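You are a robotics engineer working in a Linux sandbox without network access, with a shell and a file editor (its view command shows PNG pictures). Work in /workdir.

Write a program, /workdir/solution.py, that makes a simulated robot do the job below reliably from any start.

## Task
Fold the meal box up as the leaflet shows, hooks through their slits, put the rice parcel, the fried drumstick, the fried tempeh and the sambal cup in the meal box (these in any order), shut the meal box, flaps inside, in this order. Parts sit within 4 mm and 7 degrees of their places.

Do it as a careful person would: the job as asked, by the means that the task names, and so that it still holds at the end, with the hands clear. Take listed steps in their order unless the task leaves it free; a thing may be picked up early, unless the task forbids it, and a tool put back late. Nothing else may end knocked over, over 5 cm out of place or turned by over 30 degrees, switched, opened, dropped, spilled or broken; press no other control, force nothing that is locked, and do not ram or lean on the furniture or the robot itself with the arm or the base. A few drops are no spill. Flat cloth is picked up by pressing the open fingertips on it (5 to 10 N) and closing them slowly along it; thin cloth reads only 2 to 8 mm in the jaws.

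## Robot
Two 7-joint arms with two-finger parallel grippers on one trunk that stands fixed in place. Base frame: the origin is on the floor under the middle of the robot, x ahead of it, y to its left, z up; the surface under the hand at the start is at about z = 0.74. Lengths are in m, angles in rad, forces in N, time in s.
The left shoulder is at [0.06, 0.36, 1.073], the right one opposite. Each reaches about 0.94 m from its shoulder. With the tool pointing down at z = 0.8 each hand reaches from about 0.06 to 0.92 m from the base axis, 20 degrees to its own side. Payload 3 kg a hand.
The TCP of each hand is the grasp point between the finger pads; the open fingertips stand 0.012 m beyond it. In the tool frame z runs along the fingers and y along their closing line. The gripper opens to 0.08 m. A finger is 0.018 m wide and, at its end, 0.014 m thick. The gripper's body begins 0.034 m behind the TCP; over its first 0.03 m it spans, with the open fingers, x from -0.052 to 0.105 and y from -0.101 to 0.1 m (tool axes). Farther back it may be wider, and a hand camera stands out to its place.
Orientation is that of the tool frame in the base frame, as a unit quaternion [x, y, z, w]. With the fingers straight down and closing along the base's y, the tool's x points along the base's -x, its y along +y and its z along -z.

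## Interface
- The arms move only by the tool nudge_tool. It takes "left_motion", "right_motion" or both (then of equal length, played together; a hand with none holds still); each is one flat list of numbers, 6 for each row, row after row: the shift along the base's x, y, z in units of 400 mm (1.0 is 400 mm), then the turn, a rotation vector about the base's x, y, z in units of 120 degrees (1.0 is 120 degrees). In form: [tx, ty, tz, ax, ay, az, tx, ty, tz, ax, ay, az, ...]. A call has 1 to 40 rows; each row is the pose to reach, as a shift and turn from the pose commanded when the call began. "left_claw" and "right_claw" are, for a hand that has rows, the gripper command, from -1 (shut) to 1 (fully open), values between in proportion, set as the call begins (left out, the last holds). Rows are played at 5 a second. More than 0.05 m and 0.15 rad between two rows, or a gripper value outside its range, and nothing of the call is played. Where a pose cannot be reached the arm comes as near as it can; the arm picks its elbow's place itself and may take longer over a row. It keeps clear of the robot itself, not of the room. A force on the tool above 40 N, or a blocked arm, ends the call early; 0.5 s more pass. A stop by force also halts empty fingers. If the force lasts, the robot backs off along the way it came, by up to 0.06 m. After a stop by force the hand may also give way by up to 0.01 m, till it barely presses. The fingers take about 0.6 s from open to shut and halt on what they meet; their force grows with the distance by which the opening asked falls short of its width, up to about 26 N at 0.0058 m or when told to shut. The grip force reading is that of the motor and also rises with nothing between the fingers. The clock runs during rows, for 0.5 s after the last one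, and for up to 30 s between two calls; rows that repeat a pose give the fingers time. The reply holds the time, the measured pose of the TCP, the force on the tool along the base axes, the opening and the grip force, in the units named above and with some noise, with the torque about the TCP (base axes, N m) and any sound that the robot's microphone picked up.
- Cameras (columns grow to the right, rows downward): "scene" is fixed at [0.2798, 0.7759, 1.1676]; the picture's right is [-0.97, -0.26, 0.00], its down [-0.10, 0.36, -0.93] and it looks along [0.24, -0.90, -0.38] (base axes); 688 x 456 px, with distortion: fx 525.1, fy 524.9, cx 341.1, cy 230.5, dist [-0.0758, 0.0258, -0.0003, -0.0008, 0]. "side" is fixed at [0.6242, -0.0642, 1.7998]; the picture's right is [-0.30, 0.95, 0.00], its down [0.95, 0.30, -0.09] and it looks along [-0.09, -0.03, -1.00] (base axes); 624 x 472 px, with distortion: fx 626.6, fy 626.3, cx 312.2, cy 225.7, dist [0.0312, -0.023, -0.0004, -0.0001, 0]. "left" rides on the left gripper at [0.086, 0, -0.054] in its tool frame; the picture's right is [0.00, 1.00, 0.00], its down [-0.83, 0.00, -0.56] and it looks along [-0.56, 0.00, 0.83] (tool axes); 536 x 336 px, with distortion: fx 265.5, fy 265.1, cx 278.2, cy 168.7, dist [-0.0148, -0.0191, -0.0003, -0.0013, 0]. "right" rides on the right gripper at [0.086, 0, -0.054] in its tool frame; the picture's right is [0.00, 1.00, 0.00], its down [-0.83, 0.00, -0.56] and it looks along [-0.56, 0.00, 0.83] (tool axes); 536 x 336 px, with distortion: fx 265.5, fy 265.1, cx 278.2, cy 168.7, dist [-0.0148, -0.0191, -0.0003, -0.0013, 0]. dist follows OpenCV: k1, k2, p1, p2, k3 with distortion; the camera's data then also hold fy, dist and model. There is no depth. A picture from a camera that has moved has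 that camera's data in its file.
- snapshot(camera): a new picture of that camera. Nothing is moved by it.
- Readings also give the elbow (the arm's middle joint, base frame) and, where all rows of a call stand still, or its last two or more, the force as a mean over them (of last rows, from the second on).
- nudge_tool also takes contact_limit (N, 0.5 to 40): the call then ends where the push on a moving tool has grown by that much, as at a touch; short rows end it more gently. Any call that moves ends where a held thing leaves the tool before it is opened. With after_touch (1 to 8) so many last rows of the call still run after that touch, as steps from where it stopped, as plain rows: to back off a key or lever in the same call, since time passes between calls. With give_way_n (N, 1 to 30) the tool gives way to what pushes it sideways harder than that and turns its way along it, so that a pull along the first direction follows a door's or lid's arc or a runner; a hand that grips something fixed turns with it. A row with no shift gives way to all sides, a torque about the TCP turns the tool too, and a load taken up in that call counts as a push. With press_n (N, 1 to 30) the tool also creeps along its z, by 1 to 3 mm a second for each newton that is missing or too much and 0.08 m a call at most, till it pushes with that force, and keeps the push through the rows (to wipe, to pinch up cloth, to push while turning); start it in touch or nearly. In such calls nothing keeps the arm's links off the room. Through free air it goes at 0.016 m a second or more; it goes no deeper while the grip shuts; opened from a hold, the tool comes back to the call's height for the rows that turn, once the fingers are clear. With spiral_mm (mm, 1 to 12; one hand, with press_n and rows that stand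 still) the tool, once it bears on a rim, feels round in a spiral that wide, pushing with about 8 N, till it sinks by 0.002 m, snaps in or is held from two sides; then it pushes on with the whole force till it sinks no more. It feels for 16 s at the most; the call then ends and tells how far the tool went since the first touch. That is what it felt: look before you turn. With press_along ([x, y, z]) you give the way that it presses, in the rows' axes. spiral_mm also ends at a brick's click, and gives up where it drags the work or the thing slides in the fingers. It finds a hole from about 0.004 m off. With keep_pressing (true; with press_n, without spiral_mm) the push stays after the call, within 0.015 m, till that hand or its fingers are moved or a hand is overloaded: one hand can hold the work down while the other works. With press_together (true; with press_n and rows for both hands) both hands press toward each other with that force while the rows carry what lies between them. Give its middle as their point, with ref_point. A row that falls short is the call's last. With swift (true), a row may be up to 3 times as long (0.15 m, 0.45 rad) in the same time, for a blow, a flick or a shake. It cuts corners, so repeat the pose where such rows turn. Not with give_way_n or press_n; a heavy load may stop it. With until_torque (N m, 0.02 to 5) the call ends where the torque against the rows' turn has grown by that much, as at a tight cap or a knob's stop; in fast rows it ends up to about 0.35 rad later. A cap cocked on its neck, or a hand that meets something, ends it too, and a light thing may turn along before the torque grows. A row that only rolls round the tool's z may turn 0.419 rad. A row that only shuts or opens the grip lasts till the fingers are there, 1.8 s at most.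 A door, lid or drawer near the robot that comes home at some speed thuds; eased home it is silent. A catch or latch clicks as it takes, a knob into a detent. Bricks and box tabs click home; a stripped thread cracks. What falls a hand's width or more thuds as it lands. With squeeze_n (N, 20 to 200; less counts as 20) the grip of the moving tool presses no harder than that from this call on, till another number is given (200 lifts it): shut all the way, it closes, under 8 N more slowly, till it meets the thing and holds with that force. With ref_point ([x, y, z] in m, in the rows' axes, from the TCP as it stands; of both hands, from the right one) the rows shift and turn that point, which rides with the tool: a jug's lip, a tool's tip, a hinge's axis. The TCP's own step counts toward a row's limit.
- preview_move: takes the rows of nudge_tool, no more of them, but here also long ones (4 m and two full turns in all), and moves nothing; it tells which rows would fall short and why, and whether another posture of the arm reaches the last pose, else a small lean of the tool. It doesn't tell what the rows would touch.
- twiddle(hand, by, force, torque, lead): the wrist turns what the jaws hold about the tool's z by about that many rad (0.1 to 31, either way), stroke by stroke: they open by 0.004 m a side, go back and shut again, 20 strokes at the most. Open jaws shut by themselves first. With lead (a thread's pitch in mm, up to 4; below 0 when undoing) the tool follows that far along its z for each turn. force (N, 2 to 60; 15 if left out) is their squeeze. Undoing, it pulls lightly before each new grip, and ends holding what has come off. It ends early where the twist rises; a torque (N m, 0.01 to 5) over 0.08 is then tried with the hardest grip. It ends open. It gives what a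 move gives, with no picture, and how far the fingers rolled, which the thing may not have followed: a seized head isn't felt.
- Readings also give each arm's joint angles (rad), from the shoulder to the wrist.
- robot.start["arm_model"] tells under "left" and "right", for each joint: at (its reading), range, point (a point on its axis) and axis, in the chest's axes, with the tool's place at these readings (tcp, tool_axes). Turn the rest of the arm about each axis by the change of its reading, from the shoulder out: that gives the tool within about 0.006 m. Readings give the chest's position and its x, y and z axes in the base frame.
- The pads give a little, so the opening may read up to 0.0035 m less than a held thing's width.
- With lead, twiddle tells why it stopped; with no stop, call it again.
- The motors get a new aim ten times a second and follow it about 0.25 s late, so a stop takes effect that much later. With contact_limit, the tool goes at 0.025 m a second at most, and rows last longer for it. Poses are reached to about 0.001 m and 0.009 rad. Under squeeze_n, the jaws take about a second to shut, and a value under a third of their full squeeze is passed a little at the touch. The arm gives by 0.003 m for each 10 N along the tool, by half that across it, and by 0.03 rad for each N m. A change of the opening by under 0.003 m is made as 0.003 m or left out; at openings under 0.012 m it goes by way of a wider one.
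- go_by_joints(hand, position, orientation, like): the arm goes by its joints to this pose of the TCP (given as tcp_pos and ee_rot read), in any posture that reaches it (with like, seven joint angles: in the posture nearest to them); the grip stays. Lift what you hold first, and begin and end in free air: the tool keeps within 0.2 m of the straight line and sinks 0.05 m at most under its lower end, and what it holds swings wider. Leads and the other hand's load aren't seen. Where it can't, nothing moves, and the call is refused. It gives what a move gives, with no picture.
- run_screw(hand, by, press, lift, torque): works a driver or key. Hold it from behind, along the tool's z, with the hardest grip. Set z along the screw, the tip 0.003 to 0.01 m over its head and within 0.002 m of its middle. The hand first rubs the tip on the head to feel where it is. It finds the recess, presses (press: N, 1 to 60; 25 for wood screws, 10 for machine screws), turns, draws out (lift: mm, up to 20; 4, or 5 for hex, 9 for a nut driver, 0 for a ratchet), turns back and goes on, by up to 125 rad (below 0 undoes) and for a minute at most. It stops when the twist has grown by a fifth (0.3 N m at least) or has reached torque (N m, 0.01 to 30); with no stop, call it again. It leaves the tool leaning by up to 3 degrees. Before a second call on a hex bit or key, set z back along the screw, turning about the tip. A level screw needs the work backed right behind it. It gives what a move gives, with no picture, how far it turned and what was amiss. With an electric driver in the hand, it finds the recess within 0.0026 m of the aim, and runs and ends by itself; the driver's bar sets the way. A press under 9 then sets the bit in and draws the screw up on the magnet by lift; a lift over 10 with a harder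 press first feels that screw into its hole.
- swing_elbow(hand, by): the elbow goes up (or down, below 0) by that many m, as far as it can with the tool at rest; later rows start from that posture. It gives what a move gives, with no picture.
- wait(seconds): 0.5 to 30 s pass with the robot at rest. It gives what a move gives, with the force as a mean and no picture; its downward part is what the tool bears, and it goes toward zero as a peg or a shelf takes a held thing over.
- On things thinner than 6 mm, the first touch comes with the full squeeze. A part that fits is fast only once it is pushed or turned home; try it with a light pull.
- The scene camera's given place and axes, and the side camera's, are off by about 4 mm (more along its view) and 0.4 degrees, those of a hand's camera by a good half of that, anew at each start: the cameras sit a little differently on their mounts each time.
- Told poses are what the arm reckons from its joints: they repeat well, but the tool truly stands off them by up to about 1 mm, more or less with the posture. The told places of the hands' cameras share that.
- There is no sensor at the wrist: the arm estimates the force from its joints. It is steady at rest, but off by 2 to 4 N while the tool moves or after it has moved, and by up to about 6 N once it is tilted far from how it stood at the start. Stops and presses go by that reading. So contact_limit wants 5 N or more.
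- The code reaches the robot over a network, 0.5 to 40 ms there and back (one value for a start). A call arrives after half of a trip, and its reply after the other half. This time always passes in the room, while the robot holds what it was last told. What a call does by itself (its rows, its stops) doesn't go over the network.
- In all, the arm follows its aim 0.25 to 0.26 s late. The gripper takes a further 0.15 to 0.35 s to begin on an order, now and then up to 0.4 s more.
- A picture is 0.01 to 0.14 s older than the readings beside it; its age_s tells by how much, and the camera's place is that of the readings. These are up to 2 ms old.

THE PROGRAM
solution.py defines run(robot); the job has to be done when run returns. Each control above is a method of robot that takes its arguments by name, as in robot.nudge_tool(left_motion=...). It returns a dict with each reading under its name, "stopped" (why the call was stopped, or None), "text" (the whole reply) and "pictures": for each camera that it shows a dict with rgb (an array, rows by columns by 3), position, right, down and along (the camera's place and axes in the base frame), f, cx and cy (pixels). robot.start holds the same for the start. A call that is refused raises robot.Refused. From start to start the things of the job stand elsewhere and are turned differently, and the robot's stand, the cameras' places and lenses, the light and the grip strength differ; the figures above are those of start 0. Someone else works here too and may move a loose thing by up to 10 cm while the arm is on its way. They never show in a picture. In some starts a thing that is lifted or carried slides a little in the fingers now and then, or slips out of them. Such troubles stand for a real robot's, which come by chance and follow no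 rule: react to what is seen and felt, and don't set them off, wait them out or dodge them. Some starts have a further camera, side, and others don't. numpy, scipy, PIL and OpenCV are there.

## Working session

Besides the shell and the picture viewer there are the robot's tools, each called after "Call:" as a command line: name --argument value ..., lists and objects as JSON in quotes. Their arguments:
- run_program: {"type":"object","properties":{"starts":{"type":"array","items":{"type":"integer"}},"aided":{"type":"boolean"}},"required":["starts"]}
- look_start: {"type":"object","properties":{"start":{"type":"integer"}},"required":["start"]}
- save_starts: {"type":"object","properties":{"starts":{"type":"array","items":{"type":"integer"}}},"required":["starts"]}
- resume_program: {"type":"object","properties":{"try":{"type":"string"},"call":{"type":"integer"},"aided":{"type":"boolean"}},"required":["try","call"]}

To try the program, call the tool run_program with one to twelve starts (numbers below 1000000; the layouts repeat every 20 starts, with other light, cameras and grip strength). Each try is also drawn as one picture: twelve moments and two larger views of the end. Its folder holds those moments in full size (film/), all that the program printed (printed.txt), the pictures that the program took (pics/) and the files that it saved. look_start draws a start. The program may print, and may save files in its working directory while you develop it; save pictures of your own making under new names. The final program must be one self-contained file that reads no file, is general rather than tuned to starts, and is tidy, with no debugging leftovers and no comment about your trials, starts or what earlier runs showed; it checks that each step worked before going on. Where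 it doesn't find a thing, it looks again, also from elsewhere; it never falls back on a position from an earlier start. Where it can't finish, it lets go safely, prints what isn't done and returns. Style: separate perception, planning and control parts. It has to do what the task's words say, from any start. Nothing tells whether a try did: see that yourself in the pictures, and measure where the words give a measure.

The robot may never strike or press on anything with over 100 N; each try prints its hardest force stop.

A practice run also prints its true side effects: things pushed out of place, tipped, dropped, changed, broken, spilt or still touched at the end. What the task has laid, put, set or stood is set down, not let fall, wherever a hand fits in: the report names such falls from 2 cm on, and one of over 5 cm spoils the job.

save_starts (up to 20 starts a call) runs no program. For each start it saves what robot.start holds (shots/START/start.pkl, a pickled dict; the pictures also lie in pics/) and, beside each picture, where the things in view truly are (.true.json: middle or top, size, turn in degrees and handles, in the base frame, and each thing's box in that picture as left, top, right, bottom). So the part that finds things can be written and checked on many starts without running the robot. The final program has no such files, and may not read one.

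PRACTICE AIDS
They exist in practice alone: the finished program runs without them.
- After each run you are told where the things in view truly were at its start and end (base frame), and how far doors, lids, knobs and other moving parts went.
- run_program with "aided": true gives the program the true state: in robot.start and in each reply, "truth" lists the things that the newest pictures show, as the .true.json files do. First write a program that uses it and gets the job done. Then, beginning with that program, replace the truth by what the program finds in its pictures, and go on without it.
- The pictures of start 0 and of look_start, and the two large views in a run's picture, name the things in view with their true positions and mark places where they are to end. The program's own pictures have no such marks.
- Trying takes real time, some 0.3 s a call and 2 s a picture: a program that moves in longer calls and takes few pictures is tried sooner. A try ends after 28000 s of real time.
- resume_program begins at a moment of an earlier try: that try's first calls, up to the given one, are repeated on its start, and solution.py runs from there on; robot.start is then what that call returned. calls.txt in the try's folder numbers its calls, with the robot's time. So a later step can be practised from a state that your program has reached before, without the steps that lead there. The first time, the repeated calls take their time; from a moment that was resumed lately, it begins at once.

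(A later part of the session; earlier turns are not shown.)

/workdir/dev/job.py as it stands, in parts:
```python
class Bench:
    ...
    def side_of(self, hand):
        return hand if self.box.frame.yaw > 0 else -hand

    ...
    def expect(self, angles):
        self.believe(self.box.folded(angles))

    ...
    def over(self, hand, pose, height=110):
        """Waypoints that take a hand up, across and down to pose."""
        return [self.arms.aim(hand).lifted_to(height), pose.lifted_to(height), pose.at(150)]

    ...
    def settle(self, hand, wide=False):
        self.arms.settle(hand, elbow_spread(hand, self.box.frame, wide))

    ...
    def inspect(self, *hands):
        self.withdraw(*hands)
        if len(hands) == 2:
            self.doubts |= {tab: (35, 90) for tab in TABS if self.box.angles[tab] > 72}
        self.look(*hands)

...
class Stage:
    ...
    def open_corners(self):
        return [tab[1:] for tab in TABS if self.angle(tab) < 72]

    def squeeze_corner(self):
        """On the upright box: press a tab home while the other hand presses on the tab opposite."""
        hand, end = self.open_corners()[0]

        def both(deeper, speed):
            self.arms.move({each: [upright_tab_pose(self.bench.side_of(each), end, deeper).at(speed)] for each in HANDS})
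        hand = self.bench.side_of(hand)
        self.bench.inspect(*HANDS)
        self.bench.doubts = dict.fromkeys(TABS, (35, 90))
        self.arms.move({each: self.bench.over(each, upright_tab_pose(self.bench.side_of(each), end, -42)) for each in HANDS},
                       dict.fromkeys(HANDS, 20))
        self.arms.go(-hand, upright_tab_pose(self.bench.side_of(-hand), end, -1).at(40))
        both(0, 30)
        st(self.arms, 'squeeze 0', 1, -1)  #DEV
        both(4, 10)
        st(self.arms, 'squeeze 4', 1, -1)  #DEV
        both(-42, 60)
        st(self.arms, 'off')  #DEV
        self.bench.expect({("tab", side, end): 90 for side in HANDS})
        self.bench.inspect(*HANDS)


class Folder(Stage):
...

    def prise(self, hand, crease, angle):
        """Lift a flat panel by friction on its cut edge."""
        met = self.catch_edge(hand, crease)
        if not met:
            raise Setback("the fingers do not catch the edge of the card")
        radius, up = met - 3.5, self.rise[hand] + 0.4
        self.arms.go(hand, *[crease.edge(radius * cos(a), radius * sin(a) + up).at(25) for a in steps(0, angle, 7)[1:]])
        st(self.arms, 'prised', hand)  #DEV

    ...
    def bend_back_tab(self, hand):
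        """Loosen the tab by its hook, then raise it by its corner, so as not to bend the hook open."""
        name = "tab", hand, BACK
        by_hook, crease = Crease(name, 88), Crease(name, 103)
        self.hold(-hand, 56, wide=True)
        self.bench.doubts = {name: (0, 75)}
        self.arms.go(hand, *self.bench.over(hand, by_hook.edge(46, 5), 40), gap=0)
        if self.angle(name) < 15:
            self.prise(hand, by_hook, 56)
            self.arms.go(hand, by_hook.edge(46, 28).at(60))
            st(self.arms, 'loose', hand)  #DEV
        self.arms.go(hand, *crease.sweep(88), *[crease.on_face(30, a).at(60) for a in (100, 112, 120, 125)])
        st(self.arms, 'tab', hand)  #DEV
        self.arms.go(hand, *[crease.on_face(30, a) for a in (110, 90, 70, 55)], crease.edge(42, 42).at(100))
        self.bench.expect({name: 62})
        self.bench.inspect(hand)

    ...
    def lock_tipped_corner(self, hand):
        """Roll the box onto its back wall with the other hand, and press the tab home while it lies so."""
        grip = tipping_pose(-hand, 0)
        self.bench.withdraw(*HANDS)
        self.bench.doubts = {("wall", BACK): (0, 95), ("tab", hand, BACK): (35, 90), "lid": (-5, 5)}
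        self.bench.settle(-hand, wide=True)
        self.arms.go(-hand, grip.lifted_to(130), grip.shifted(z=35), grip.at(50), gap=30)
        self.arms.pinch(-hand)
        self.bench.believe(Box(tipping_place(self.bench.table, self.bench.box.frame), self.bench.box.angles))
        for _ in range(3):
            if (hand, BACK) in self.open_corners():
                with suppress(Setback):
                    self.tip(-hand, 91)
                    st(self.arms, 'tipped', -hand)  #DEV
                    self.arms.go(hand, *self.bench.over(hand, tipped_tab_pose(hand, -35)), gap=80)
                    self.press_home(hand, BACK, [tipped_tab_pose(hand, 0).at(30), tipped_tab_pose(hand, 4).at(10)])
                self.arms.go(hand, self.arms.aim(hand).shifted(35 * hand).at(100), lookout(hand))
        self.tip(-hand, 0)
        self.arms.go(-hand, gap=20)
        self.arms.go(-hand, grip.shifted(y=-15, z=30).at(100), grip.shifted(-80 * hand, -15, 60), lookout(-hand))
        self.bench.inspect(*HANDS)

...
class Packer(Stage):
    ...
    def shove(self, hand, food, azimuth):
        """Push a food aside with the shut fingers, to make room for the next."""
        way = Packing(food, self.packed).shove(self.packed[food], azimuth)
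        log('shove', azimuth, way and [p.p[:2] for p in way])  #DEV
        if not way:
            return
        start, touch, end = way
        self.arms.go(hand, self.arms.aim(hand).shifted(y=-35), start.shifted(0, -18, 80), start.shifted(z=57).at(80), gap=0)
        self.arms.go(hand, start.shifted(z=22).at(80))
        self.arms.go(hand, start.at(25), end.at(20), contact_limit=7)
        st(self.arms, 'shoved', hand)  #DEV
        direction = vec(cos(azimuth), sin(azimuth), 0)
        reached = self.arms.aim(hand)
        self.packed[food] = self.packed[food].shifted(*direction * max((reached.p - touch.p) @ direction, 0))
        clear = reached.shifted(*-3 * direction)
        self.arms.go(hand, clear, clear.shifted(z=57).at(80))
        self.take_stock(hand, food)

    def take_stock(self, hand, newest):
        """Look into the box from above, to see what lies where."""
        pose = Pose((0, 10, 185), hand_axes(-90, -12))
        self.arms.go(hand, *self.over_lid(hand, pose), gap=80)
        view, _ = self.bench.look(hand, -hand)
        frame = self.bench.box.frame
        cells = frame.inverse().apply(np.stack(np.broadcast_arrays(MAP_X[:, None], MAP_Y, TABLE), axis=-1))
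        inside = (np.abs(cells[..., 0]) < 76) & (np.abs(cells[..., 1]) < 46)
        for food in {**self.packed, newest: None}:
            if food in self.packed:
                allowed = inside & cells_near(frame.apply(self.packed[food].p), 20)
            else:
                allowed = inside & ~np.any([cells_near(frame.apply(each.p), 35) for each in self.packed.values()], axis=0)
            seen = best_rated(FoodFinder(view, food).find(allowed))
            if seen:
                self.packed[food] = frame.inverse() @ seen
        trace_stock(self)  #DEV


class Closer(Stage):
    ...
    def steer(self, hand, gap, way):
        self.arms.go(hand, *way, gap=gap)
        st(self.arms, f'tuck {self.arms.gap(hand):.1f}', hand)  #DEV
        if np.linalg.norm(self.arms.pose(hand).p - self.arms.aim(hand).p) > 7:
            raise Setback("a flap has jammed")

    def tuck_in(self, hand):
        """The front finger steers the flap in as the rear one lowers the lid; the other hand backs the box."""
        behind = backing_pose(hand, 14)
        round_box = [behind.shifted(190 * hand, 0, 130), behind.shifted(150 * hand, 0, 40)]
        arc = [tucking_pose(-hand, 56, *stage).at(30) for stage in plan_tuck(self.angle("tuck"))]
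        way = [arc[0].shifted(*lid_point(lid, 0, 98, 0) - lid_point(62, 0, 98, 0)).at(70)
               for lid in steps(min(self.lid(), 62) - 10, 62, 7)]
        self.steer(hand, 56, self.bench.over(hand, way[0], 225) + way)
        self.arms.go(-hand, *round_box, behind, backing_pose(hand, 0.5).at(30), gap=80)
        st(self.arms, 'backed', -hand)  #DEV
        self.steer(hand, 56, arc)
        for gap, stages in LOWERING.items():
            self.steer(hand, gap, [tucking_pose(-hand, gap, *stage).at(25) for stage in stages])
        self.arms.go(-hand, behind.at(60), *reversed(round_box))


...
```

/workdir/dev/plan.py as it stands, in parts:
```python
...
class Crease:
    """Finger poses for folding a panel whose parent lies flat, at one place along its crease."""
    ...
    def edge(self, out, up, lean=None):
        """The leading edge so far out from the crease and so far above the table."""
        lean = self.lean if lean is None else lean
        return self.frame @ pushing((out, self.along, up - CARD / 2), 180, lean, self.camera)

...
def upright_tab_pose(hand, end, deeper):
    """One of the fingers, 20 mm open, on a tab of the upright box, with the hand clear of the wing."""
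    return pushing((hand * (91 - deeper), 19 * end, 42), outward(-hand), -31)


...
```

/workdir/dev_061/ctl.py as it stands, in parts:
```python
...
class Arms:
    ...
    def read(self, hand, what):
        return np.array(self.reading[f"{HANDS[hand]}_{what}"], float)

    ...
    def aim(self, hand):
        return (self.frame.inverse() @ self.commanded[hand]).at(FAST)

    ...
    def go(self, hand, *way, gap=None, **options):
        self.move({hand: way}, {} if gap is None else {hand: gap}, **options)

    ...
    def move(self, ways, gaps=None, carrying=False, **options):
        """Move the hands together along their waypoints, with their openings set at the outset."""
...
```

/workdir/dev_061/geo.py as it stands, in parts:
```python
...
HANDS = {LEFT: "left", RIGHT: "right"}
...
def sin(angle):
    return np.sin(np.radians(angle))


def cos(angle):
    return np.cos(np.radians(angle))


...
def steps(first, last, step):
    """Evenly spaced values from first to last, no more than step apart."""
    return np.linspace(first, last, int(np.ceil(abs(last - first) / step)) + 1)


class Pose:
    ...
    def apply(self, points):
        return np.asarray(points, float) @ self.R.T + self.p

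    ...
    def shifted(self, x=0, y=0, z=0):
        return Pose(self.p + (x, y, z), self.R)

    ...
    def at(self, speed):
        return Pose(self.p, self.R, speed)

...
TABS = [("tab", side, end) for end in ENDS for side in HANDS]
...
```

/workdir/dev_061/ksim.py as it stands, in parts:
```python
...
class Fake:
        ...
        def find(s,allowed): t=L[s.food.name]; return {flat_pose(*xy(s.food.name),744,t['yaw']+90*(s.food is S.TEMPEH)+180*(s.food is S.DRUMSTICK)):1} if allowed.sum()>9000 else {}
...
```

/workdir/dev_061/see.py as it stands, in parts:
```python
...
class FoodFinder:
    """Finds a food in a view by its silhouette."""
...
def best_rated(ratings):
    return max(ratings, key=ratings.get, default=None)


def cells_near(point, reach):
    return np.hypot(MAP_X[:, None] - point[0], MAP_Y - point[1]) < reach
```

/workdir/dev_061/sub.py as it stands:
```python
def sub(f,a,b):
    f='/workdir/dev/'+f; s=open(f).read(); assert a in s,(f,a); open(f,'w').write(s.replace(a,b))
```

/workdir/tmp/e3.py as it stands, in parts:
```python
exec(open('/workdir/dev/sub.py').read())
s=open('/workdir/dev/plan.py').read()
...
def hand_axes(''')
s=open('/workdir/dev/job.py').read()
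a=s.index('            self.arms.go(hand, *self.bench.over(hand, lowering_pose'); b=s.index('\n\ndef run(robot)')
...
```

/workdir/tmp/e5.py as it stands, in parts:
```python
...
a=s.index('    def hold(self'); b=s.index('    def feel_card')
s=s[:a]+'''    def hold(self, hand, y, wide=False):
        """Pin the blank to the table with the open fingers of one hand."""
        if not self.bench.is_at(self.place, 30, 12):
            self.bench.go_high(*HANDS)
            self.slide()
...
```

```bash
cd /workdir && cat dev/geo.py dev/see.py
```

```text
import re
from contextlib import suppress
from functools import cached_property, partial

import cv2
import numpy as np
from scipy import ndimage
from scipy.spatial.transform import Rotation

# ======================================================================================
# Geometry. Lengths are in mm and angles in degrees throughout.
# ======================================================================================

LEFT, RIGHT = 1, -1
HANDS = {LEFT: "left", RIGHT: "right"}
FAST = 220
TABLE = 740
TRAY_FLOOR = 4
TIP = 12


def vec(*values):
    return np.array(values, float)


def sin(angle):
    return np.sin(np.radians(angle))


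def cos(angle):
    return np.cos(np.radians(angle))


def heading(v):
    return np.degrees(np.arctan2(v[1], v[0]))


def wrap(angle, period=360):
    return (angle + period / 2) % period - period / 2


def turn(axis, angle):
    return cv2.Rodrigues(np.radians(angle) * np.eye(3)["xyz".index(axis)])[0]


def steps(first, last, step):
    """Evenly spaced values from first to last, no more than step apart."""
    return np.linspace(first, last, int(np.ceil(abs(last - first) / step)) + 1)


class Pose:
    """A rigid placement. As a waypoint it also holds the speed (mm/s) at which it is approached."""

    def __init__(self, p=(0, 0, 0), R=np.eye(3), speed=FAST):
        self.p, self.R, self.speed = np.array(p, float), R, speed

    def __matmul__(self, other):
        return Pose(self.apply(other.p), self.R @ other.R, other.speed)

    def apply(self, points):
        return np.asarray(points, float) @ self.R.T + self.p

    def inverse(self):
        return Pose(-self.p @ self.R, self.R.T)

    def shifted(self, x=0, y=0, z=0):
        return Pose(self.p + (x, y, z), self.R)

    def lifted_to(self, z):
        return self.shifted(z=max(0, z - self.p[2]))

    def at(self, speed):
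        return Pose(self.p, self.R, speed)

    @property
    def yaw(self):
        return heading(self.R[:, 0])


def flat_pose(x, y, z, yaw):
    return Pose((x, y, z), turn("z", yaw))


# The box frame lies on the table under the middle of the floor, with y toward the lid and z up.
CARD = 1.5
FRONT, BACK = -1, 1
ENDS = {FRONT: "front", BACK: "back"}


class Panel:
    """A piece of the blank. Its crease frame has x across the panel, y along the crease and z inside."""

    def __init__(self, parent, hinge, outward, outline, slits=()):
        self.parent = parent
        self.crease = flat_pose(*hinge, CARD / 2, outward)
        self.outline = np.array(outline, float)
        self.slits = [np.array(slit, float) for slit in slits]
        self.length = np.max((self.outline - hinge) @ self.crease.R[:2, 0])

    def fold(self, angle):
        """The motion that takes the panel from flat to folded, with its parent lying flat."""
        return self.crease @ Pose(R=turn("y", -angle)) @ self.crease.inverse()


def rectangle(x0, x1, y0, y1):
    return [(x0, y0), (x1, y0), (x1, y1), (x0, y1)]


def cut_blank():
    tab = vec((90.3, 62.6), (130.3, 62.6), (130.3, 93), (120.5, 105.6), (109.3, 112.6), (90.3, 113.6))
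    hook = vec((130.3, 66.7), (135.5, 66.7), (141.5, 72), (141.5, 81), (135.5, 86.6), (130.3, 86.6))
    wing = vec((86, 119.3), (107.5, 138), (107.5, 209), (86, 226.7))
    tuck = [(82, 230.5), (79, 245), (64, 258.5), (-64, 258.5), (-79, 245), (-82, 230.5)]
    panels = {"floor": Panel(None, (0, 0), 0, rectangle(-88, 88, -58, 58))}
    for end in (FRONT, BACK):
        panels["wall", end] = Panel("floor", (0, 58 * end), 90 * end, rectangle(-90.3, 90.3, 58 * end, 116 * end))
    panels["lid"] = Panel(("wall", BACK), (0, 116), 90, rectangle(-86, 86, 116, 230.5))
    panels["tuck"] = Panel("lid", (0, 230.5), 90, tuck)
    for side in HANDS:
        outward = 90 - 90 * side
        slits = [rectangle(96.6 * side, 118.8 * side, 12.5 * end, 19.5 * end) for end in (FRONT, BACK)]
        panels["side", side] = Panel("floor", (88 * side, 0), outward,
                                     rectangle(88 * side, 146 * side, -57.5, 57.5), slits)
        panels["wing", side] = Panel("lid", (86 * side, 0), outward, wing * (side, 1))
        for end in (FRONT, BACK):
            panels["tab", side, end] = Panel(("wall", end), (90.3 * side, 0), outward, tab * (side, end))
            panels["hook", side, end] = Panel(("tab", side, end), (130.3 * side, 0), outward, hook * (side, end))
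    return panels


PANELS = cut_blank()
TABS = [("tab", side, end) for end in ENDS for side in HANDS]
WINGS = [("wing", side) for side in HANDS]


def panel_poses(angles):
    """For each panel, the motion from its place in the flat blank to its place at these fold angles."""
    poses = {"floor": Pose()}
    for name, panel in PANELS.items():
        if panel.parent:
            poses[name] = poses[panel.parent] @ panel.fold(angles.get(name, 0))
    return poses


def lump(y, z, half_sizes, squareness=2):
    """Points on a rounded body about (0, y, z)."""
    around, up = np.meshgrid(np.arange(0, 360, 15), np.arange(-75, 90, 15))
    rays = np.stack([cos(up) * cos(around), cos(up) * sin(around), sin(up)], axis=-1).reshape(-1, 3)
    return rays / np.linalg.norm(rays, squareness, axis=1, keepdims=True) * half_sizes + (0, y, z)


class Food:
    """A food as convex parts. Its frame lies under its middle, with y along it; a turn by period leaves it alike."""

    def __init__(self, name, colour, period, *parts):
        self.name, self.colour, self.period, self.parts = name, colour, period, parts
        self.width, self.length, self.height = np.ptp(np.vstack(parts), axis=0)


# A colour is a range of hues and the least saturation.
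YELLOW, PINK, RED, FRIED, WHITE = ((45, 75), 0.35), ((300, 355), 0.23), ((-9, 15), 0.35), ((12, 41), 0.35), None
RICE = Food("rice parcel", WHITE, 180, lump(0, 16, (27.5, 36.5, 14.5), 3.3))
DRUMSTICK = Food("fried drumstick", FRIED, 360, lump(-21, 15, (21, 31, 14.5)), lump(25, 9, (10.5, 26, 9), 2.5))
TEMPEH = Food("fried tempeh", FRIED, 180, lump(0, 9, (17, 25, 9), 10))
CUP = Food("sambal cup", RED, 15, vec(*[(radius * cos(a), radius * sin(a), z) for a in range(0, 360, 15)
                                        for radius, z in ((14, 0), (21.5, 24), (21.5, 26))]))
# ======================================================================================
# Perception
# ======================================================================================

MAP_CELL = 2
MAP_X, MAP_Y = np.arange(200, 1000, MAP_CELL), np.arange(-800, 800, MAP_CELL)
LIGHT, NAVY, ORANGE, BACKGROUND = range(4)
DIRECTIONS = 8


def block(xs, ys, heights):
    """The corners of a block in the tool frame, with its heights taken from the fingertips."""
    return [(x, y, TIP - height) for x in xs for y in ys for height in heights]


def hand_blocks(gap, whole):
    """Convex pieces that cover the fingers, or the whole hand."""
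    fingers = [block((-11, 11), (s * gap / 2 - 2 * s, s * (gap / 2 + 16)), (-1,))
               + block((-12, 12), (s * gap / 2 - 2 * s, s * (gap / 2 + 30)), (36, 46)) for s in (1, -1)]
    body = [block((-32, 32), (-103, 103), (45, 115)), block((-55, 110), (-18, 18), (56, 100)),
            block((-60, 60), (-60, 60), (110, 270))]
    return fingers + body if whole else fingers


class View:
    """A hand camera's picture, freed of distortion, and which of its pixels the robot leaves clear."""

    def __init__(self, hand, picture, mounts, robot_parts, arm_offset):
        self.hand, self.mounts = hand, mounts
        axes = np.column_stack([picture[axis] for axis in ("right", "down", "along")])
        self.told = Pose(1000 * vec(*picture["position"]) + arm_offset, Rotation.from_matrix(axes).as_matrix())
        self.lens = vec((picture["f"], 0, picture["cx"]), (0, picture.get("fy", picture["f"]), picture["cy"]),
                        (0, 0, 1))
        rgb = np.asarray(picture["rgb"], np.float32)
        maps = cv2.initUndistortRectifyMap(self.lens, vec(*picture.get("dist", [0] * 5)), None, self.lens,
                                           rgb.shape[1::-1], cv2.CV_32F)
        self.rgb = cv2.GaussianBlur(cv2.remap(rgb, *maps, cv2.INTER_LINEAR), (0, 0), 0.6)
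        clear = cv2.remap(np.ones(rgb.shape[:2], np.uint8), *maps, cv2.INTER_NEAREST)
        for part in robot_parts:
            clear[self.silhouette([part]) > 0] = 0
        self.clear = cv2.erode(clear, np.ones((7, 7)), borderValue=0)

    @property
    def pose(self):
        return self.told @ self.mounts[self.hand]

    def project(self, points):
        seen = self.pose.inverse().apply(points) @ self.lens.T
        return seen[..., :2] / np.maximum(seen[..., 2:], 5)

    def rays(self, pixels):
        return np.insert(pixels, 2, 1, axis=-1) @ np.linalg.inv(self.lens).T @ self.pose.R.T

    def on_level(self, pixels, z):
        rays = self.rays(pixels)
        return self.pose.p + rays * (z - self.pose.p[2]) / np.minimum(rays[..., 2:], -1e-3)

    def silhouette(self, convex_parts):
        image = np.zeros(self.rgb.shape[:2], np.uint8)
        for part in convex_parts:
            hull = cv2.convexHull(np.round(16 * self.project(part)).astype(np.int32))
            cv2.fillConvexPoly(image, hull, 1, shift=4)
        return image

    def as_map(self, image, level=TABLE):
        """An image of this view laid out on the table, with rows along MAP_X and columns along MAP_Y."""
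        cells = np.column_stack([(0, MAP_CELL, 0), (MAP_CELL, 0, 0), vec(MAP_X[0], MAP_Y[0], level) - self.pose.p])
        to_picture = self.lens @ self.pose.R.T @ cells
        laid = cv2.warpPerspective(image, to_picture, (len(MAP_Y), len(MAP_X)),
                                   flags=cv2.INTER_LINEAR | cv2.WARP_INVERSE_MAP)
        rows, columns = np.ogrid[:len(MAP_X), :len(MAP_Y)]
        laid[to_picture[2, 0] * columns + to_picture[2, 1] * rows + to_picture[2, 2] < 5] = 0
        return laid

    @cached_property
    def edge_maps(self):
        """For each direction, how much each cell of the table's map speaks for an edge near it, or against."""
        plan = cv2.GaussianBlur(self.as_map(self.rgb), (0, 0), 1)
        slope_x, slope_y = np.gradient(plan, axis=(0, 1))
        usual = np.sqrt(cv2.blur(np.sum(slope_x ** 2 + slope_y ** 2, axis=2), (11, 11)) + 2)
        clear, maps = self.as_map(self.clear), []
        for angle in np.arange(DIRECTIONS) * 180 / DIRECTIONS:
            across = np.linalg.norm(slope_x * float(cos(angle)) + slope_y * float(sin(angle)), axis=2)
            along = np.linalg.norm(slope_y * float(cos(angle)) - slope_x * float(sin(angle)), axis=2)
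            sharp = cv2.dilate(np.clip((across - along) / (0.5 + usual), 0, 1), np.ones((3, 3)))
            maps.append(np.pad((cv2.blur(sharp, (3, 3)) - 0.25) * clear, 1))
        return maps

    @cached_property
    def colours(self):
        """Hue, saturation and value, with the grey of the table and the robot taken as neutral."""
        smooth = cv2.GaussianBlur(self.rgb, (0, 0), 0.8)
        grey = (smooth.min(axis=2) > 0.7 * smooth.max(axis=2)) & (smooth.min(axis=2) > 40)
        cast = np.median(smooth[grey] / smooth[grey].mean(axis=1, keepdims=True), axis=0) if grey.any() else 1
        return cv2.split(cv2.cvtColor(smooth / cast / 255, cv2.COLOR_RGB2HSV))

    def coloured(self, hues, saturation):
        hue, strength, value = self.colours
        return ((hue - hues[0]) % 360 < hues[1] - hues[0]) & (strength > saturation) & (value > 0.08) & (self.clear > 0)


def read_at(image, pixels):
    flat = np.clip(pixels, -9, 9999).astype(np.float32).reshape(len(pixels), -1, 2)
    return cv2.remap(image, flat, None, cv2.INTER_LINEAR).reshape(pixels.shape[:-1] + image.shape[2:])


def trace_blank():
    """Points round all panels and slits, as rows of panel number, x, y and outward direction; and a chart of
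    the flat blank that tells the panel at each square millimetre."""
    points, chart = [], np.full((600, 600), len(PANELS), np.uint8)
    for number, panel in enumerate(PANELS.values()):
        for loop, sense in [(panel.outline, 1)] + [(slit, -1) for slit in panel.slits]:
            cv2.fillPoly(chart, [np.round(loop[:, ::-1] + 300).astype(np.int32)], number if sense > 0 else len(PANELS))
            for a, b in zip(loop, np.roll(loop, -1, axis=0)):
                length = np.linalg.norm(b - a)
                normal = vec(b[1] - a[1], a[0] - b[0]) / length
                normal *= sense * np.sign(normal @ (a - loop.mean(axis=0)))
                count = int(length // 3.5)
                points += [(number, *(a + (b - a) * (k + 0.5) / count), *normal) for k in range(count)]
    return np.array(points), chart


RIM, CHART = trace_blank()


class Box:
    """Where the box is believed to be, and how far each crease is believed to be folded."""

    def __init__(self, frame, angles):
        self.frame, self.angles = frame, angles

    def moved(self, x=0, y=0, yaw=0):
        return Box(flat_pose(self.frame.p[0] + x, self.frame.p[1] + y, TABLE, self.frame.yaw + yaw), self.angles)

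    def folded(self, angles):
        return Box(self.frame, {**self.angles, **angles})

    @cached_property
    def placements(self):
        poses = [self.frame @ pose for pose in panel_poses(self.angles).values()]
        return np.array([pose.R for pose in poses]), np.array([pose.p for pose in poses])

    def place(self, panels, flat_points):
        turns, shifts = self.placements
        return np.einsum("nij,nj->ni", turns[panels], flat_points) + shifts[panels]

    def seen_from(self, point):
        """A point in each panel's own frame."""
        turns, shifts = self.placements
        return np.einsum("pi,pij->pj", point - shifts, turns)

    def first_hit(self, origin, rays):
        """The number of the panel that each ray meets first; one past the last panel for none."""
        eyes, rays = self.seen_from(origin)[:, None], rays @ self.placements[0]
        reach = (CARD / 2 - eyes[..., 2]) / (rays[..., 2] + 1e-9)
        cells = np.clip(np.round(eyes + reach[..., None] * rays) + 300, 0, 599).astype(int)
        hit = (CHART[cells[..., 0], cells[..., 1]] == np.arange(len(PANELS))[:, None]) & (reach > 0)
        return np.where(hit.any(axis=0), np.where(hit, reach, np.inf).argmin(axis=0), len(PANELS))


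class Edges:
    """The points of the box's edges at which a view should show a change of colour."""

    def __init__(self, view, box, whole=False):
        panel = RIM[:, 0].astype(int)
        eyes = box.seen_from(view.pose.p)
        outside = [ORANGE if name == "lid" else NAVY for name in PANELS]
        colour = np.append(np.where(eyes[:, 2] > CARD / 2, LIGHT, outside), BACKGROUND)
        cut_shows = np.sum((eyes[panel, :2] - RIM[:, 1:3]) * RIM[:, 3:], axis=1) > 0
        flat = np.column_stack([RIM[:, 1:3], CARD * ((colour[panel] == LIGHT) | (colour[panel] == NAVY) & cut_shows)])
        out = np.insert(RIM[:, 3:], 2, 0, axis=1)
        point = box.place(panel, flat)
        pixel = view.project(point)
        along = view.project(box.place(panel, flat + np.cross(out, (0, 0, 1)))) - pixel
        size = np.linalg.norm(along, axis=1) + 1e-9
        along /= size[:, None]
        normal = along[:, ::-1] * (1, -1)
        normal *= np.sign(np.sum(normal * (view.project(box.place(panel, flat + out)) - pixel), axis=1))[:, None]
        within, beyond = (box.first_hit(view.pose.p, view.rays(pixel + k * normal)) for k in (-2, 2))
        keep = (within == panel) & (colour[beyond] != colour[panel])
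        if not whole:
            keep &= read_at(view.clear, pixel) > 0
        self.view, self.panel, self.flat, self.point = view, panel[keep], flat[keep], point[keep]
        self.pixel, self.along, self.normal = pixel[keep], along[keep], normal[keep]
        self.weight = np.minimum(size[keep], 1)
        self.brightens = ((colour[panel] == NAVY) * 1.0 - (colour[beyond] == NAVY))[keep]

    def contrast(self, offsets):
        """How strongly the colour changes so many pixels out from each point; 1 is a faint edge."""
        if not len(self.pixel):
            return np.zeros((0, len(offsets)))
        centres = (self.pixel[:, None, None] + offsets[:, None, None] * self.normal[:, None, None]
                   + vec(-1.5, 0, 1.5)[:, None] * self.along[:, None, None])
        inner, outer = (read_at(self.view.rgb, centres + k * self.normal[:, None, None]).mean(axis=2) for k in (-1, 1))
        return np.where(self.brightens[:, None] == 0, np.linalg.norm(outer - inner, axis=2) / 10,
                        np.maximum(self.brightens[:, None] * (outer - inner)[..., 0], 0) / 14)

    def support(self):
        """From -1 to 1 for each point, as the picture belies or bears out an edge there."""
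        strength = self.contrast(vec(-0.7, 0, 0.7)).max(axis=1) ** 2
        return self.weight * (strength - 1) / (strength + 1)

    def match(self, reach):
        """How far out from each point the picture's edge lies, and how much that can be trusted."""
        offsets = np.arange(-reach - 1, reach + 1.1, 0.5)
        contrast = ndimage.gaussian_filter1d(self.contrast(offsets), 1, axis=1)
        before, at, after = contrast[:, :-2], contrast[:, 1:-1], contrast[:, 2:]
        merit = at * (at > before) * (at >= after) / (1 + (offsets[1:-1] / reach) ** 2)
        best = np.arange(len(merit)), merit.argmax(axis=1)
        fine = 0.25 * (after - before)[best] / np.maximum((2 * at - before - after)[best], 1e-6)
        trust = self.weight * (merit[best] > 0) * at[best] ** 2 / (at[best] ** 2 + 2)
        return offsets[1:-1][best[1]] + np.clip(fine, -0.5, 0.5), trust

    def shift(self, box, mount=Pose()):
        """How far the points move outward in the picture for another state of the box or the camera's mount."""
        camera = self.view.pose
        points = (camera @ (camera @ mount).inverse()).apply(box.place(self.panel, self.flat))
        return np.sum((self.view.project(points) - self.pixel) * self.normal, axis=1)


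def support(views, box):
    return sum(Edges(view, box).support().sum() for view in views)


def agreement(views, box):
    """From -1 to 1, how well the views bear out this state of the box."""
    return support(views, box) / (20 + sum(Edges(view, box).weight.sum() for view in views))


def search_box(views, box, reach, swing):
    """The best rough place for the box, within reach and swing of where it is believed to be."""
    shifts, found = steps(-reach, reach, 4), []
    for yaw in steps(-swing, swing, 3):
        votes = np.zeros((len(shifts), len(shifts)))
        for view in views:
            edges = Edges(view, box.moved(yaw=yaw), whole=True)
            spots = view.on_level(edges.pixel, TABLE)
            runs = view.on_level(edges.pixel + edges.along, TABLE) - spots
            directions = np.round((heading(runs.T) + 90) * DIRECTIONS / 180).astype(int) % DIRECTIONS
            gains = (view.pose.p[2] - TABLE) / np.maximum(view.pose.p[2] - edges.point[:, 2], 1)
            for spot, direction, gain in list(zip(spots, directions, gains))[::3]:
                if gain < 1.6:
                    rows, columns = (np.clip((spot[k] + gain * shifts - axis[0]) / MAP_CELL + 1.5, 0, len(axis) + 1)
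                                     .astype(int) for k, axis in enumerate((MAP_X, MAP_Y)))
                    votes += view.edge_maps[direction][rows][:, columns]
        row, column = np.unravel_index(votes.argmax(), votes.shape)
        found.append((votes.max(), shifts[row], shifts[column], yaw))
    return box.moved(*max(found)[1:])


def scan_crease(views, box, name, low, high):
    """The box with the one crease at the angle that the views bear out best; in doubt, the believed one."""
    def merit(angle):
        return support(views, box.folded({name: angle})) - min(abs(angle - box.angles[name]) / 15, 1)
    return box.folded({name: max([box.angles[name], *steps(low, high, 140 / PANELS[name].length)], key=merit)})


def small_motion(values):
    return Pose(values[:3], Rotation.from_rotvec(np.radians(values[3:])).as_matrix())


def fit_box(views, box, creases=(), mounts=None):
    """Fit the box's place and the named creases to the edges in the views; with mounts, correct these too."""
    count = 3 + len(creases)
    hands = list(mounts or ())
    doubt = vec(10, 10, 5, *[4] * len(creases), *[2, 2, 3, 0.2, 0.2, 0.2] * len(hands))
    total = np.zeros(len(doubt))

    def changed(step):
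        turned = {name: box.angles[name] + by for name, by in zip(creases, step[3:])}
        return box.moved(*step[:3]).folded(turned), dict(zip(hands, map(small_motion, step[count:].reshape(-1, 6))))

    for reach in [8] * bool(mounts) + [5, 3, 2, 1.5]:
        edges = [Edges(view, box) for view in views]
        offset, trust = np.hstack([each.match(reach) for each in edges])
        slopes = np.column_stack([np.hstack([each.shift(trial, moves.get(each.view.hand, Pose())) for each in edges])
                                  for trial, moves in map(changed, 0.01 * np.eye(len(doubt)))]) / 0.01
        step = np.zeros(len(doubt))
        for _ in range(8):
            weighted = slopes.T * trust / (1 + ((offset - slopes @ step) / (0.4 * reach)) ** 2)
            step = np.linalg.solve(weighted @ slopes + np.diag(doubt ** -2), weighted @ offset - total / doubt ** 2)
        total += step
        box, moves = changed(step)
        for hand, move in moves.items():
            mounts[hand] = mounts[hand] @ move
    return box


def calibrate_camera(views, box, mounts):
    """Correct a camera's mount by its views of the flat blank; returns the blank as it sees it, if they agree."""
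    before, box = dict(mounts), box.folded({"lid": 0})
    for _ in range(3):
        box = fit_box(views, box, mounts=mounts)
    if min(agreement([view], box) for view in views) > 0.2:
        return box
    mounts.update(before)
    return None


def locate_box(views, box, doubts, reach=130, swing=36):
    """The state of the box that the views bear out, or None. Doubts gives ranges for creases that may have moved."""
    def refined(guess):
        for name, (low, high) in doubts.items():
            guess = scan_crease(views, guess, name, low, high)
        return fit_box(views, guess, list({"lid": None, **doubts}))

    found = [refined(fit_box(views, box))]
    if agreement(views, found[0]) < 0.55:
        found.append(refined(fit_box(views, search_box(views, box, reach, swing))))
    best = max(found, key=lambda each: support(views, each))
    return best if agreement(views, best) > 0.2 else None


class Table:
    """The table's front edge, and the room on it that the trays and the leaflet leave."""

    FREE_DEPTH = 315

    def __init__(self, views):
        self.edge = self.find_edge(views)
        taken = sum(view.as_map(np.uint8(view.coloured(*colour))) for view in views for colour in (YELLOW, PINK)) > 0
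        taken = ndimage.binary_opening(taken, iterations=2)
        taken[MAP_X > (self.edge or 0) + self.FREE_DEPTH] = True
        self.room = MAP_CELL * (ndimage.distance_transform_edt(~taken) - ndimage.distance_transform_edt(taken))

    @staticmethod
    def find_edge(views):
        """Of the lines that run right across in front of the robot, the farthest; the others are on the floor."""
        lines, seen = 0, 0
        for view in views:
            plan = cv2.GaussianBlur(view.as_map(np.log(view.rgb + 10)), (0, 0), sigmaX=4, sigmaY=0.7)
            slope = np.linalg.norm(np.gradient(plan, axis=0), axis=2)
            usual = cv2.blur(slope, (1, 15))
            clear = (view.as_map(view.clear) > 0) & (np.abs(MAP_Y) < 450)
            lines = lines | ndimage.maximum_filter1d((slope > 1.7 * usual + 0.004) & clear, 3, axis=0)
            seen = seen | clear
        share = lines.sum(axis=1) / np.maximum(seen.sum(axis=1), 200) * (MAP_X < 600)
        rows = np.flatnonzero((share > 0.55) & (share == ndimage.maximum_filter1d(share, 9)))
        trace_edge(share)  #DEV
        return MAP_X[rows[-1]] if len(rows) else None

    def room_at(self, points):
        return read_at(self.room, (points[..., ::-1] - (MAP_Y[0], MAP_X[0])) / MAP_CELL)


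def correlation(inner, outer, squares, share):
    """How well a likeness image tells a shape, which takes up a share of an area, from the rest of the area."""
    mean = share * inner + (1 - share) * outer
    return (inner - outer) * np.sqrt(share * (1 - share) / (np.maximum(squares - mean ** 2, 0) + 0.001))


class FoodFinder:
    """Finds a food in a view by its silhouette."""

    def __init__(self, view, food):
        self.view, self.food = view, food
        if food.colour:
            self.likeness = ndimage.binary_fill_holes(view.coloured(*food.colour)).astype(np.float32)
        else:
            self.likeness = 0.4 * np.log(view.colours[2] + 0.05) - (view.coloured(*PINK) | view.coloured(*RED))
        self.trays = view.coloured(*YELLOW) | view.coloured(*PINK)
        if food is TEMPEH:
            self.blot_out(FoodFinder(view, DRUMSTICK))

    def blot_out(self, rival):
        """Take a larger food of the same colour out of the likeness."""
        for pose in map(rival.refine, rival.candidates(True)):
            if rival.merit(pose) > 0.7:
                self.likeness[sum(rival.surround(pose)) > 0] = 0

    def surround(self, pose):
        """The food's silhouette, and a band round it."""
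        shape = self.view.silhouette([pose.apply(part) for part in self.food.parts])
        margin = max(2, round(5 * self.view.lens[0, 0] / np.linalg.norm(pose.p - self.view.pose.p)))
        grown = cv2.dilate(shape, cv2.getStructuringElement(cv2.MORPH_ELLIPSE, (2 * margin + 1,) * 2))
        return shape & self.view.clear, (grown - shape) & self.view.clear

    def merit(self, pose):
        shape, band = self.surround(pose)
        inner, outer = cv2.countNonZero(shape), cv2.countNonZero(band)
        if min(inner, outer) < 60:
            return 0
        mean, spread = cv2.meanStdDev(self.likeness, mask=shape | band)
        return correlation(cv2.mean(self.likeness, shape)[0], cv2.mean(self.likeness, band)[0],
                           (mean ** 2 + spread ** 2).item(), inner / (inner + outer))

    def refine(self, pose):
        merit = self.merit(pose)
        moves = np.vstack([np.eye(3), -np.eye(3)]) * (1, 1, 1.5 * (self.food is not CUP))
        for size in (4, 4, 2, 2, 2, 1, 1, 1, 0.5, 0.5):
            for x, y, yaw in size * moves:
                trial = pose @ flat_pose(x, y, 0, yaw)
                merit, pose = max((merit, pose), (self.merit(trial), trial), key=lambda each: each[0])
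        return pose

    def candidates(self, allowed):
        """The likeliest rough poses on the allowed cells of the map."""
        level = TABLE + TRAY_FLOOR + self.food.height / 2
        plan = self.view.as_map(self.likeness, level)
        allowed = allowed & (cv2.erode(self.view.as_map(self.view.clear, level), np.ones((19, 19))) > 0)
        yaws, merits = np.arange(0, self.food.period, 15), []
        for yaw in yaws:
            shape = np.zeros((61, 61), np.float32)
            for part in self.food.parts:
                cells = (part @ turn("z", yaw).T)[:, 1::-1] / MAP_CELL + 30.5
                cv2.fillConvexPoly(shape, cv2.convexHull(cells.astype(np.int32)), 1)
            whole = cv2.dilate(shape, cv2.getStructuringElement(cv2.MORPH_ELLIPSE, (9, 9)))
            means = [cv2.filter2D(image, -1, kernel / kernel.sum())
                     for image, kernel in ((plan, shape), (plan, whole - shape), (plan ** 2, whole))]
            merits.append(correlation(*means, shape.sum() / whole.sum()) * allowed)
        best, turned = np.max(merits, axis=0), yaws[np.argmax(merits, axis=0)]
        peaks = np.argwhere((best == ndimage.maximum_filter(best, 15)) & (best > 0.3))
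        return [flat_pose(MAP_X[row], MAP_Y[column], TABLE + TRAY_FLOOR, turned[row, column])
                for row, column in sorted(peaks, key=lambda cell: -best[tuple(cell)])[:4]]

    def on_tray(self, pose):
        return cv2.mean(np.uint8(self.trays), self.surround(pose)[1])[0] > 0.25

    def find(self, allowed):
        """The poses, on a tray or on the table, at which the food may be, each with a rating."""
        poses = [pose if self.on_tray(pose) else self.refine(pose.shifted(z=-TRAY_FLOOR))
                 for pose in map(self.refine, self.candidates(allowed))]
        trace_food(self, poses)  #DEV
        return {pose: self.merit(pose) + 0.2 * self.on_tray(pose) for pose in poses if self.merit(pose) > 0.55}


def best_rated(ratings):
    return max(ratings, key=ratings.get, default=None)


def cells_near(point, reach):
    return np.hypot(MAP_X[:, None] - point[0], MAP_Y - point[1]) < reach
```

```bash
cd /workdir && cp -r dev dev_068 && python3 - <<'E'
exec(open('dev/sub.py').read())
sub('dev/job.py','''    def prise(self, hand, crease, angle):
        """Lift a flat panel by friction on its cut edge."""''','''    def prise(self, hand, crease, angle, relief=0):
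        """Lift a flat panel by friction on its cut edge, and ease the push by relief once it is on its way."""''')
sub('dev/job.py','''        radius, up = met - 3.5, self.rise[hand] + 0.4
        self.arms.go(hand, *[crease.edge(radius * cos(a), radius * sin(a) + up).at(25) for a in steps(0, angle, 7)[1:]])
''','''        arc = [(met - 3.5 + relief * min(a / 28, 1), a) for a in steps(0, angle, 7)[1:]]
        self.arms.go(hand, *[crease.edge(r * cos(a), r * sin(a) + self.rise[hand] + 0.4).at(25) for r, a in arc])
''')
sub('dev/job.py','self.prise(hand, by_hook, 56)','self.prise(hand, by_hook, 52, relief=1.8)')
sub('dev/job.py','Crease(name, 103)','Crease(name, 106)')
sub('dev/job.py','''        self.steer(hand, 56, self.bench.over(hand, way[0], 225) + way)''','''        self.bench.settle(-hand, wide=True)
        self.steer(hand, 56, self.bench.over(hand, way[0], 225) + way)''')
E
cat > dev/fin.py <<'E'
#!/usr/bin/env python3
"""fin.py : the final solution.py, without any #DEV line; reports long lines and unused or undefined names"""
import re,ast,symtable,builtins,sys
parts=[''.join(l for l in open('/workdir/dev/'+f) if '#DEV' not in l).strip('\n')+'\n' for f in 'geo.py see.py plan.py ctl.py job.py'.split()]
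src='\n\n'.join(parts); tree=ast.parse(src)
open((sys.argv+['/workdir/solution.py'])[1],'w').write(src)
for i,l in enumerate(src.split('\n'),1):
    if len(l)>120 or l!=l.rstrip(): print('LONG',i,l.strip()[:70])
top=symtable.symtable(src,'solution.py','exec'); known={s.get_name() for s in top.get_symbols() if s.is_assigned() or s.is_imported() or s.is_namespace()}
def walk(t):
    for s in t.get_symbols():
        if s.is_global() and s.is_referenced() and s.get_name() not in known|set(dir(builtins)): print('UNDEFINED',s.get_name(),'in',t.get_name())
    for c in t.get_children(): walk(c)
walk(top)
for n in ast.walk(tree):
    if isinstance(n,ast.FunctionDef):
        known.add(n.name)
        loads={x.id for x in ast.walk(n) if isinstance(x,ast.Name) and isinstance(x.ctx,ast.Load)}
        for v in {x.id for x in ast.walk(n) if isinstance(x,ast.Name)}|{a.arg for a in n.args.args}:
            if v not in loads and v not in('_','self'): print('unused local',v,'in',n.name)
attrs={x.attr for x in ast.walk(tree) if isinstance(x,ast.Attribute) and isinstance(x.ctx,ast.Load)}|{x.id for x in ast.walk(tree) if isinstance(x,ast.Name) and isinstance(x.ctx,ast.Load)}
print('unused',[k for k in known|{x.attr for x in ast.walk(tree) if isinstance(x,ast.Attribute)} if k not in attrs and k!='run' and k[:2]!='__'],len(src.split('\n')),'lines')
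E
python3 dev/fin.py tmp/final.py
```

```text
LONG 1214 self.arms.move({each: [upright_tab_pose(self.bench.side_of(each), end,
LONG 1218 self.arms.move({each: self.bench.over(each, upright_tab_pose(self.benc
LONG 1618 self.arms.go(hand, self.arms.aim(hand).shifted(y=-35), start.shifted(0
LONG 1640 allowed = inside & ~np.any([cells_near(frame.apply(each.p), 35) for ea
unused [] 1785 linesTraceback (most recent call last):
  File "<stdin>", line 2, in <module>
  File "<string>", line 2, in sub
FileNotFoundError: [Errno 2] No such file or directory: '/workdir/dev/dev/job.py'
```

```bash
cd /workdir && python3 - <<'E'
exec(open('dev/sub.py').read())
sub('job.py','''    def prise(self, hand, crease, angle):
        """Lift a flat panel by friction on its cut edge."""''','''    def prise(self, hand, crease, angle, relief=0):
        """Lift a flat panel by friction on its cut edge, and ease the push by relief once it is on its way."""''')
sub('job.py','''        radius, up = met - 3.5, self.rise[hand] + 0.4
        self.arms.go(hand, *[crease.edge(radius * cos(a), radius * sin(a) + up).at(25) for a in steps(0, angle, 7)[1:]])
''','''        arc = [(met - 3.5 + relief * min(a / 28, 1), a) for a in steps(0, angle, 7)[1:]]
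        self.arms.go(hand, *[crease.edge(r * cos(a), r * sin(a) + self.rise[hand] + 0.4).at(25) for r, a in arc])
''')
sub('job.py','self.prise(hand, by_hook, 56)','self.prise(hand, by_hook, 52, relief=1.8)')
sub('job.py','Crease(name, 103)','Crease(name, 106)')
sub('job.py','''        self.steer(hand, 56, self.bench.over(hand, way[0], 225) + way)''','''        self.bench.settle(-hand, wide=True)
        self.steer(hand, 56, self.bench.over(hand, way[0], 225) + way)''')
sub('job.py','''        hand, end = self.open_corners()[0]

        def both(deeper, speed):
            self.arms.move({each: [upright_tab_pose(self.bench.side_of(each), end, deeper).at(speed)] for each in HANDS})
        hand = self.bench.side_of(hand)
        self.bench.inspect(*HANDS)
        self.bench.doubts = dict.fromkeys(TABS, (35, 90))
        self.arms.move({each: self.bench.over(each, upright_tab_pose(self.bench.side_of(each), end, -42)) for each in HANDS},
                       dict.fromkeys(HANDS, 20))
        self.arms.go(-hand, upright_tab_pose(self.bench.side_of(-hand), end, -1).at(40))
''','''        side, end = self.open_corners()[0]
        opposite = self.bench.side_of(-side)

        def on_tab(hand, deeper):
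            return upright_tab_pose(self.bench.side_of(hand), end, deeper)

        def both(deeper, speed):
            self.arms.move({hand: [on_tab(hand, deeper).at(speed)] for hand in HANDS})

        self.bench.inspect(*HANDS)
        self.bench.doubts = dict.fromkeys(TABS, (35, 90))
        self.arms.move({hand: self.bench.over(hand, on_tab(hand, -42)) for hand in HANDS}, dict.fromkeys(HANDS, 20))
        self.arms.go(opposite, on_tab(opposite, -1).at(40))
''')
sub('job.py','''        self.bench.expect({("tab", side, end): 90 for side in HANDS})''','''        self.bench.expect({("tab", side, end): 90, ("tab", -side, end): 90})''')
sub('job.py','''        self.arms.go(hand, self.arms.aim(hand).shifted(y=-35), start.shifted(0, -18, 80), start.shifted(z=57).at(80), gap=0)
''','''        under_lid = self.arms.aim(hand).shifted(y=-35), start.shifted(0, -18, 80)
        self.arms.go(hand, *under_lid, start.shifted(z=57).at(80), gap=0)
''')
sub('job.py','under_lid = self','past_lid = self'); sub('job.py','*under_lid,','*past_lid,')
sub('job.py','''            if food in self.packed:
                allowed = inside & cells_near(frame.apply(self.packed[food].p), 20)
            else:
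                allowed = inside & ~np.any([cells_near(frame.apply(each.p), 35) for each in self.packed.values()], axis=0)
            seen = best_rated(FoodFinder(view, food).find(allowed))
''','''            if food in self.packed:
                likely = cells_near(frame.apply(self.packed[food].p), 20)
            else:
                likely = ~np.any([cells_near(frame.apply(each.p), 35) for each in self.packed.values()], axis=0)
            seen = best_rated(FoodFinder(view, food).find(inside & likely))
''')
s=open('dev/job.py').read().lstrip('\n')
open('dev/job.py','w').write('''# ======================================================================================
# The job: a row of tasks, each of which is checked and, if need be, tried again.
# ======================================================================================

'''+s)
s=open('dev/geo.py').read()
open('dev/geo.py','w').write('''"""Folds a card meal box from its flat blank, puts four foods in it and shuts it with the flaps inside.

Card springs back, so most creases are folded well past square and left to return. The box is found and
checked by fitting a jointed model of its blank to the edges in the pictures of the hands' cameras.
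"""
'''+s)
E
python3 dev/fin.py tmp/final.py; python3 dev/mk.py && python3 dev/fake.py 10 | tail -3; grep -h "stock" runs/068_*/log.txt | grep "al cup" | cut -c1-260
```

```text
unused [] 1799 lines
The meal box is folded, filled and shut.
calls 268 pics 103 time 616.5
  stock parcel [51. 17.] 170 err[-0. -0. -1.] -1 t0; tempeh [ 1. 30.] -177 err[ 1.   2.1 -1. ] 3 t0; mstick [-51.   7.] -16 err[-0.6  0.3 -1. ] 0 t0; al cup [  8. -31.] -5 err[2.2 1.8 2. ] -0 t0;
  stock parcel [50. 20.] 177 err[ 0.2  0.2 -1. ] -0 t0; tempeh [ 1. 30.] -179 err[-0.3 -1.8 -1. ] 1 t0; mstick [-51.   6.] -16 err[-1.9  0.5 -1. ] -1 t0; al cup [ 10. -31.] -5 err[-1.3  0.9  2. ] -4 t0;
  stock parcel [51. 16.] 176 err[ 0.8  1.  -1. ] 2 t0; tempeh [ 1. 30.] -179 err[ 0.2  0.8 -1. ] 1 t0; mstick [-50.   6.] -17 err[-1.1 -1.  -1. ] -0 t0; al cup [  8. -31.] -5 err[1.2 0.8 2. ] 7 t0;
  stock parcel [51. 17.] 178 err[-0.7 -3.5 -1. ] 3 t0; tempeh [ 4. 28.] -179 err[ 0.5  0.2 -1. ] 1 t0; mstick [-49.   7.] -19 err[-0.4 -1.1 -1. ] -1 t0; al cup [ 10. -31.] -6 err[ 1.3 -0.6  2. ] 3 t0;
  stock parcel [50. 17.] 177 err[-0.9 -1.1 -1. ] 1 t0; tempeh [ 3. 28.] 179 err[ 0.2 -1.9 -1. ] -1 t0; mstick [-50.   5.] -14 err[-0.4  0.1 -1. ] 1 t0; al cup [  9. -31.] -13 err[ 0.3 -0.7  2. ] 2 t0;
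  stock parcel [47. 16.] 173 err[ 0.3  0.4 -1. ] -1 t0; tempeh [ 0. 30.] -178 err[-1.  -1.8 -1. ] 2 t0; mstick [-33.   1.] 5 err[ 7.8 -3.6 -1. ] 10 t0; al cup [ 27. -37.] -5 err[-0.3 -0.4  2. ] 7 t0;
  stock parcel [48. 18.] 174 err[-1.1  1.5 -1. ] 1 t0; tempeh [ 0. 29.] -178 err[-1.1  0.3 -1. ] 0 t0; mstick [-50.   6.] -16 err[-0.2 -0.7 -1. ] 0 t0; al cup [  8. -31.] -5 err[-2.2 -0.9  2. ] 5 t0;
  stock parcel [48. 18.] -171 err[ 1.   2.5 -1. ] -3 t0; tempeh [-0. 30.] -179 err[ 1.8  0.4 -1. ] -1 t0; mstick [-52.   7.] -12 err[-1.9 -0.4 -1. ] -1 t0; al cup [  9. -31.] -5 err[-1.5  0.7  2. ] 2 t0;
  stock parcel [50. 16.] 174 err[-0.7 -0.4 -1. ] -2 t0; tempeh [ 4. 29.] -180 err[ 0.7 -2.4 -1. ] -0 t0; mstick [-53.   1.] -5 err[-1.5  1.6 -1. ] -1 t0; al cup [  9. -32.] -7 err[-1.  -0.7  2. ] 7 t0;
  stock parcel [49. 17.] 177 err[-0.8 -0.7 -1. ] -2 t0; tempeh [ 4. 29.] -178 err[ 0.3 -1.9 -1. ] 1 t0; mstick [-51.   3.] -10 err[-1.5  0.9 -1. ] 1 t0; al cup [  8. -32.] -9 err[-1.1 -1.1  2. ] 5 t0;
  stock parcel [51. 20.] 174 err[-0.7 -0.5 -1. ] 1 t0; tempeh [ 1. 30.] 179 err[-0.7 -2.  -1. ] -2 t0; mstick [-54.   4.] -4 err[-0.2  0.6 -1. ] 0 t0; al cup [ 10. -31.] 0 err[-1.5  1.7  2. ] 4 t0;
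  stock parcel [51. 19.] -178 err[-1.6 -0.3 -1. ] 1 t0; tempeh [ 2. 31.] -179 err[ 0.4 -2.2 -1. ] 1 t0; mstick [-51.   9.] -17 err[-2.3  0.6 -1. ] -1 t0; al cup [ 10. -31.] -5 err[ 2.3 -1.   2. ] -1 t0;
```

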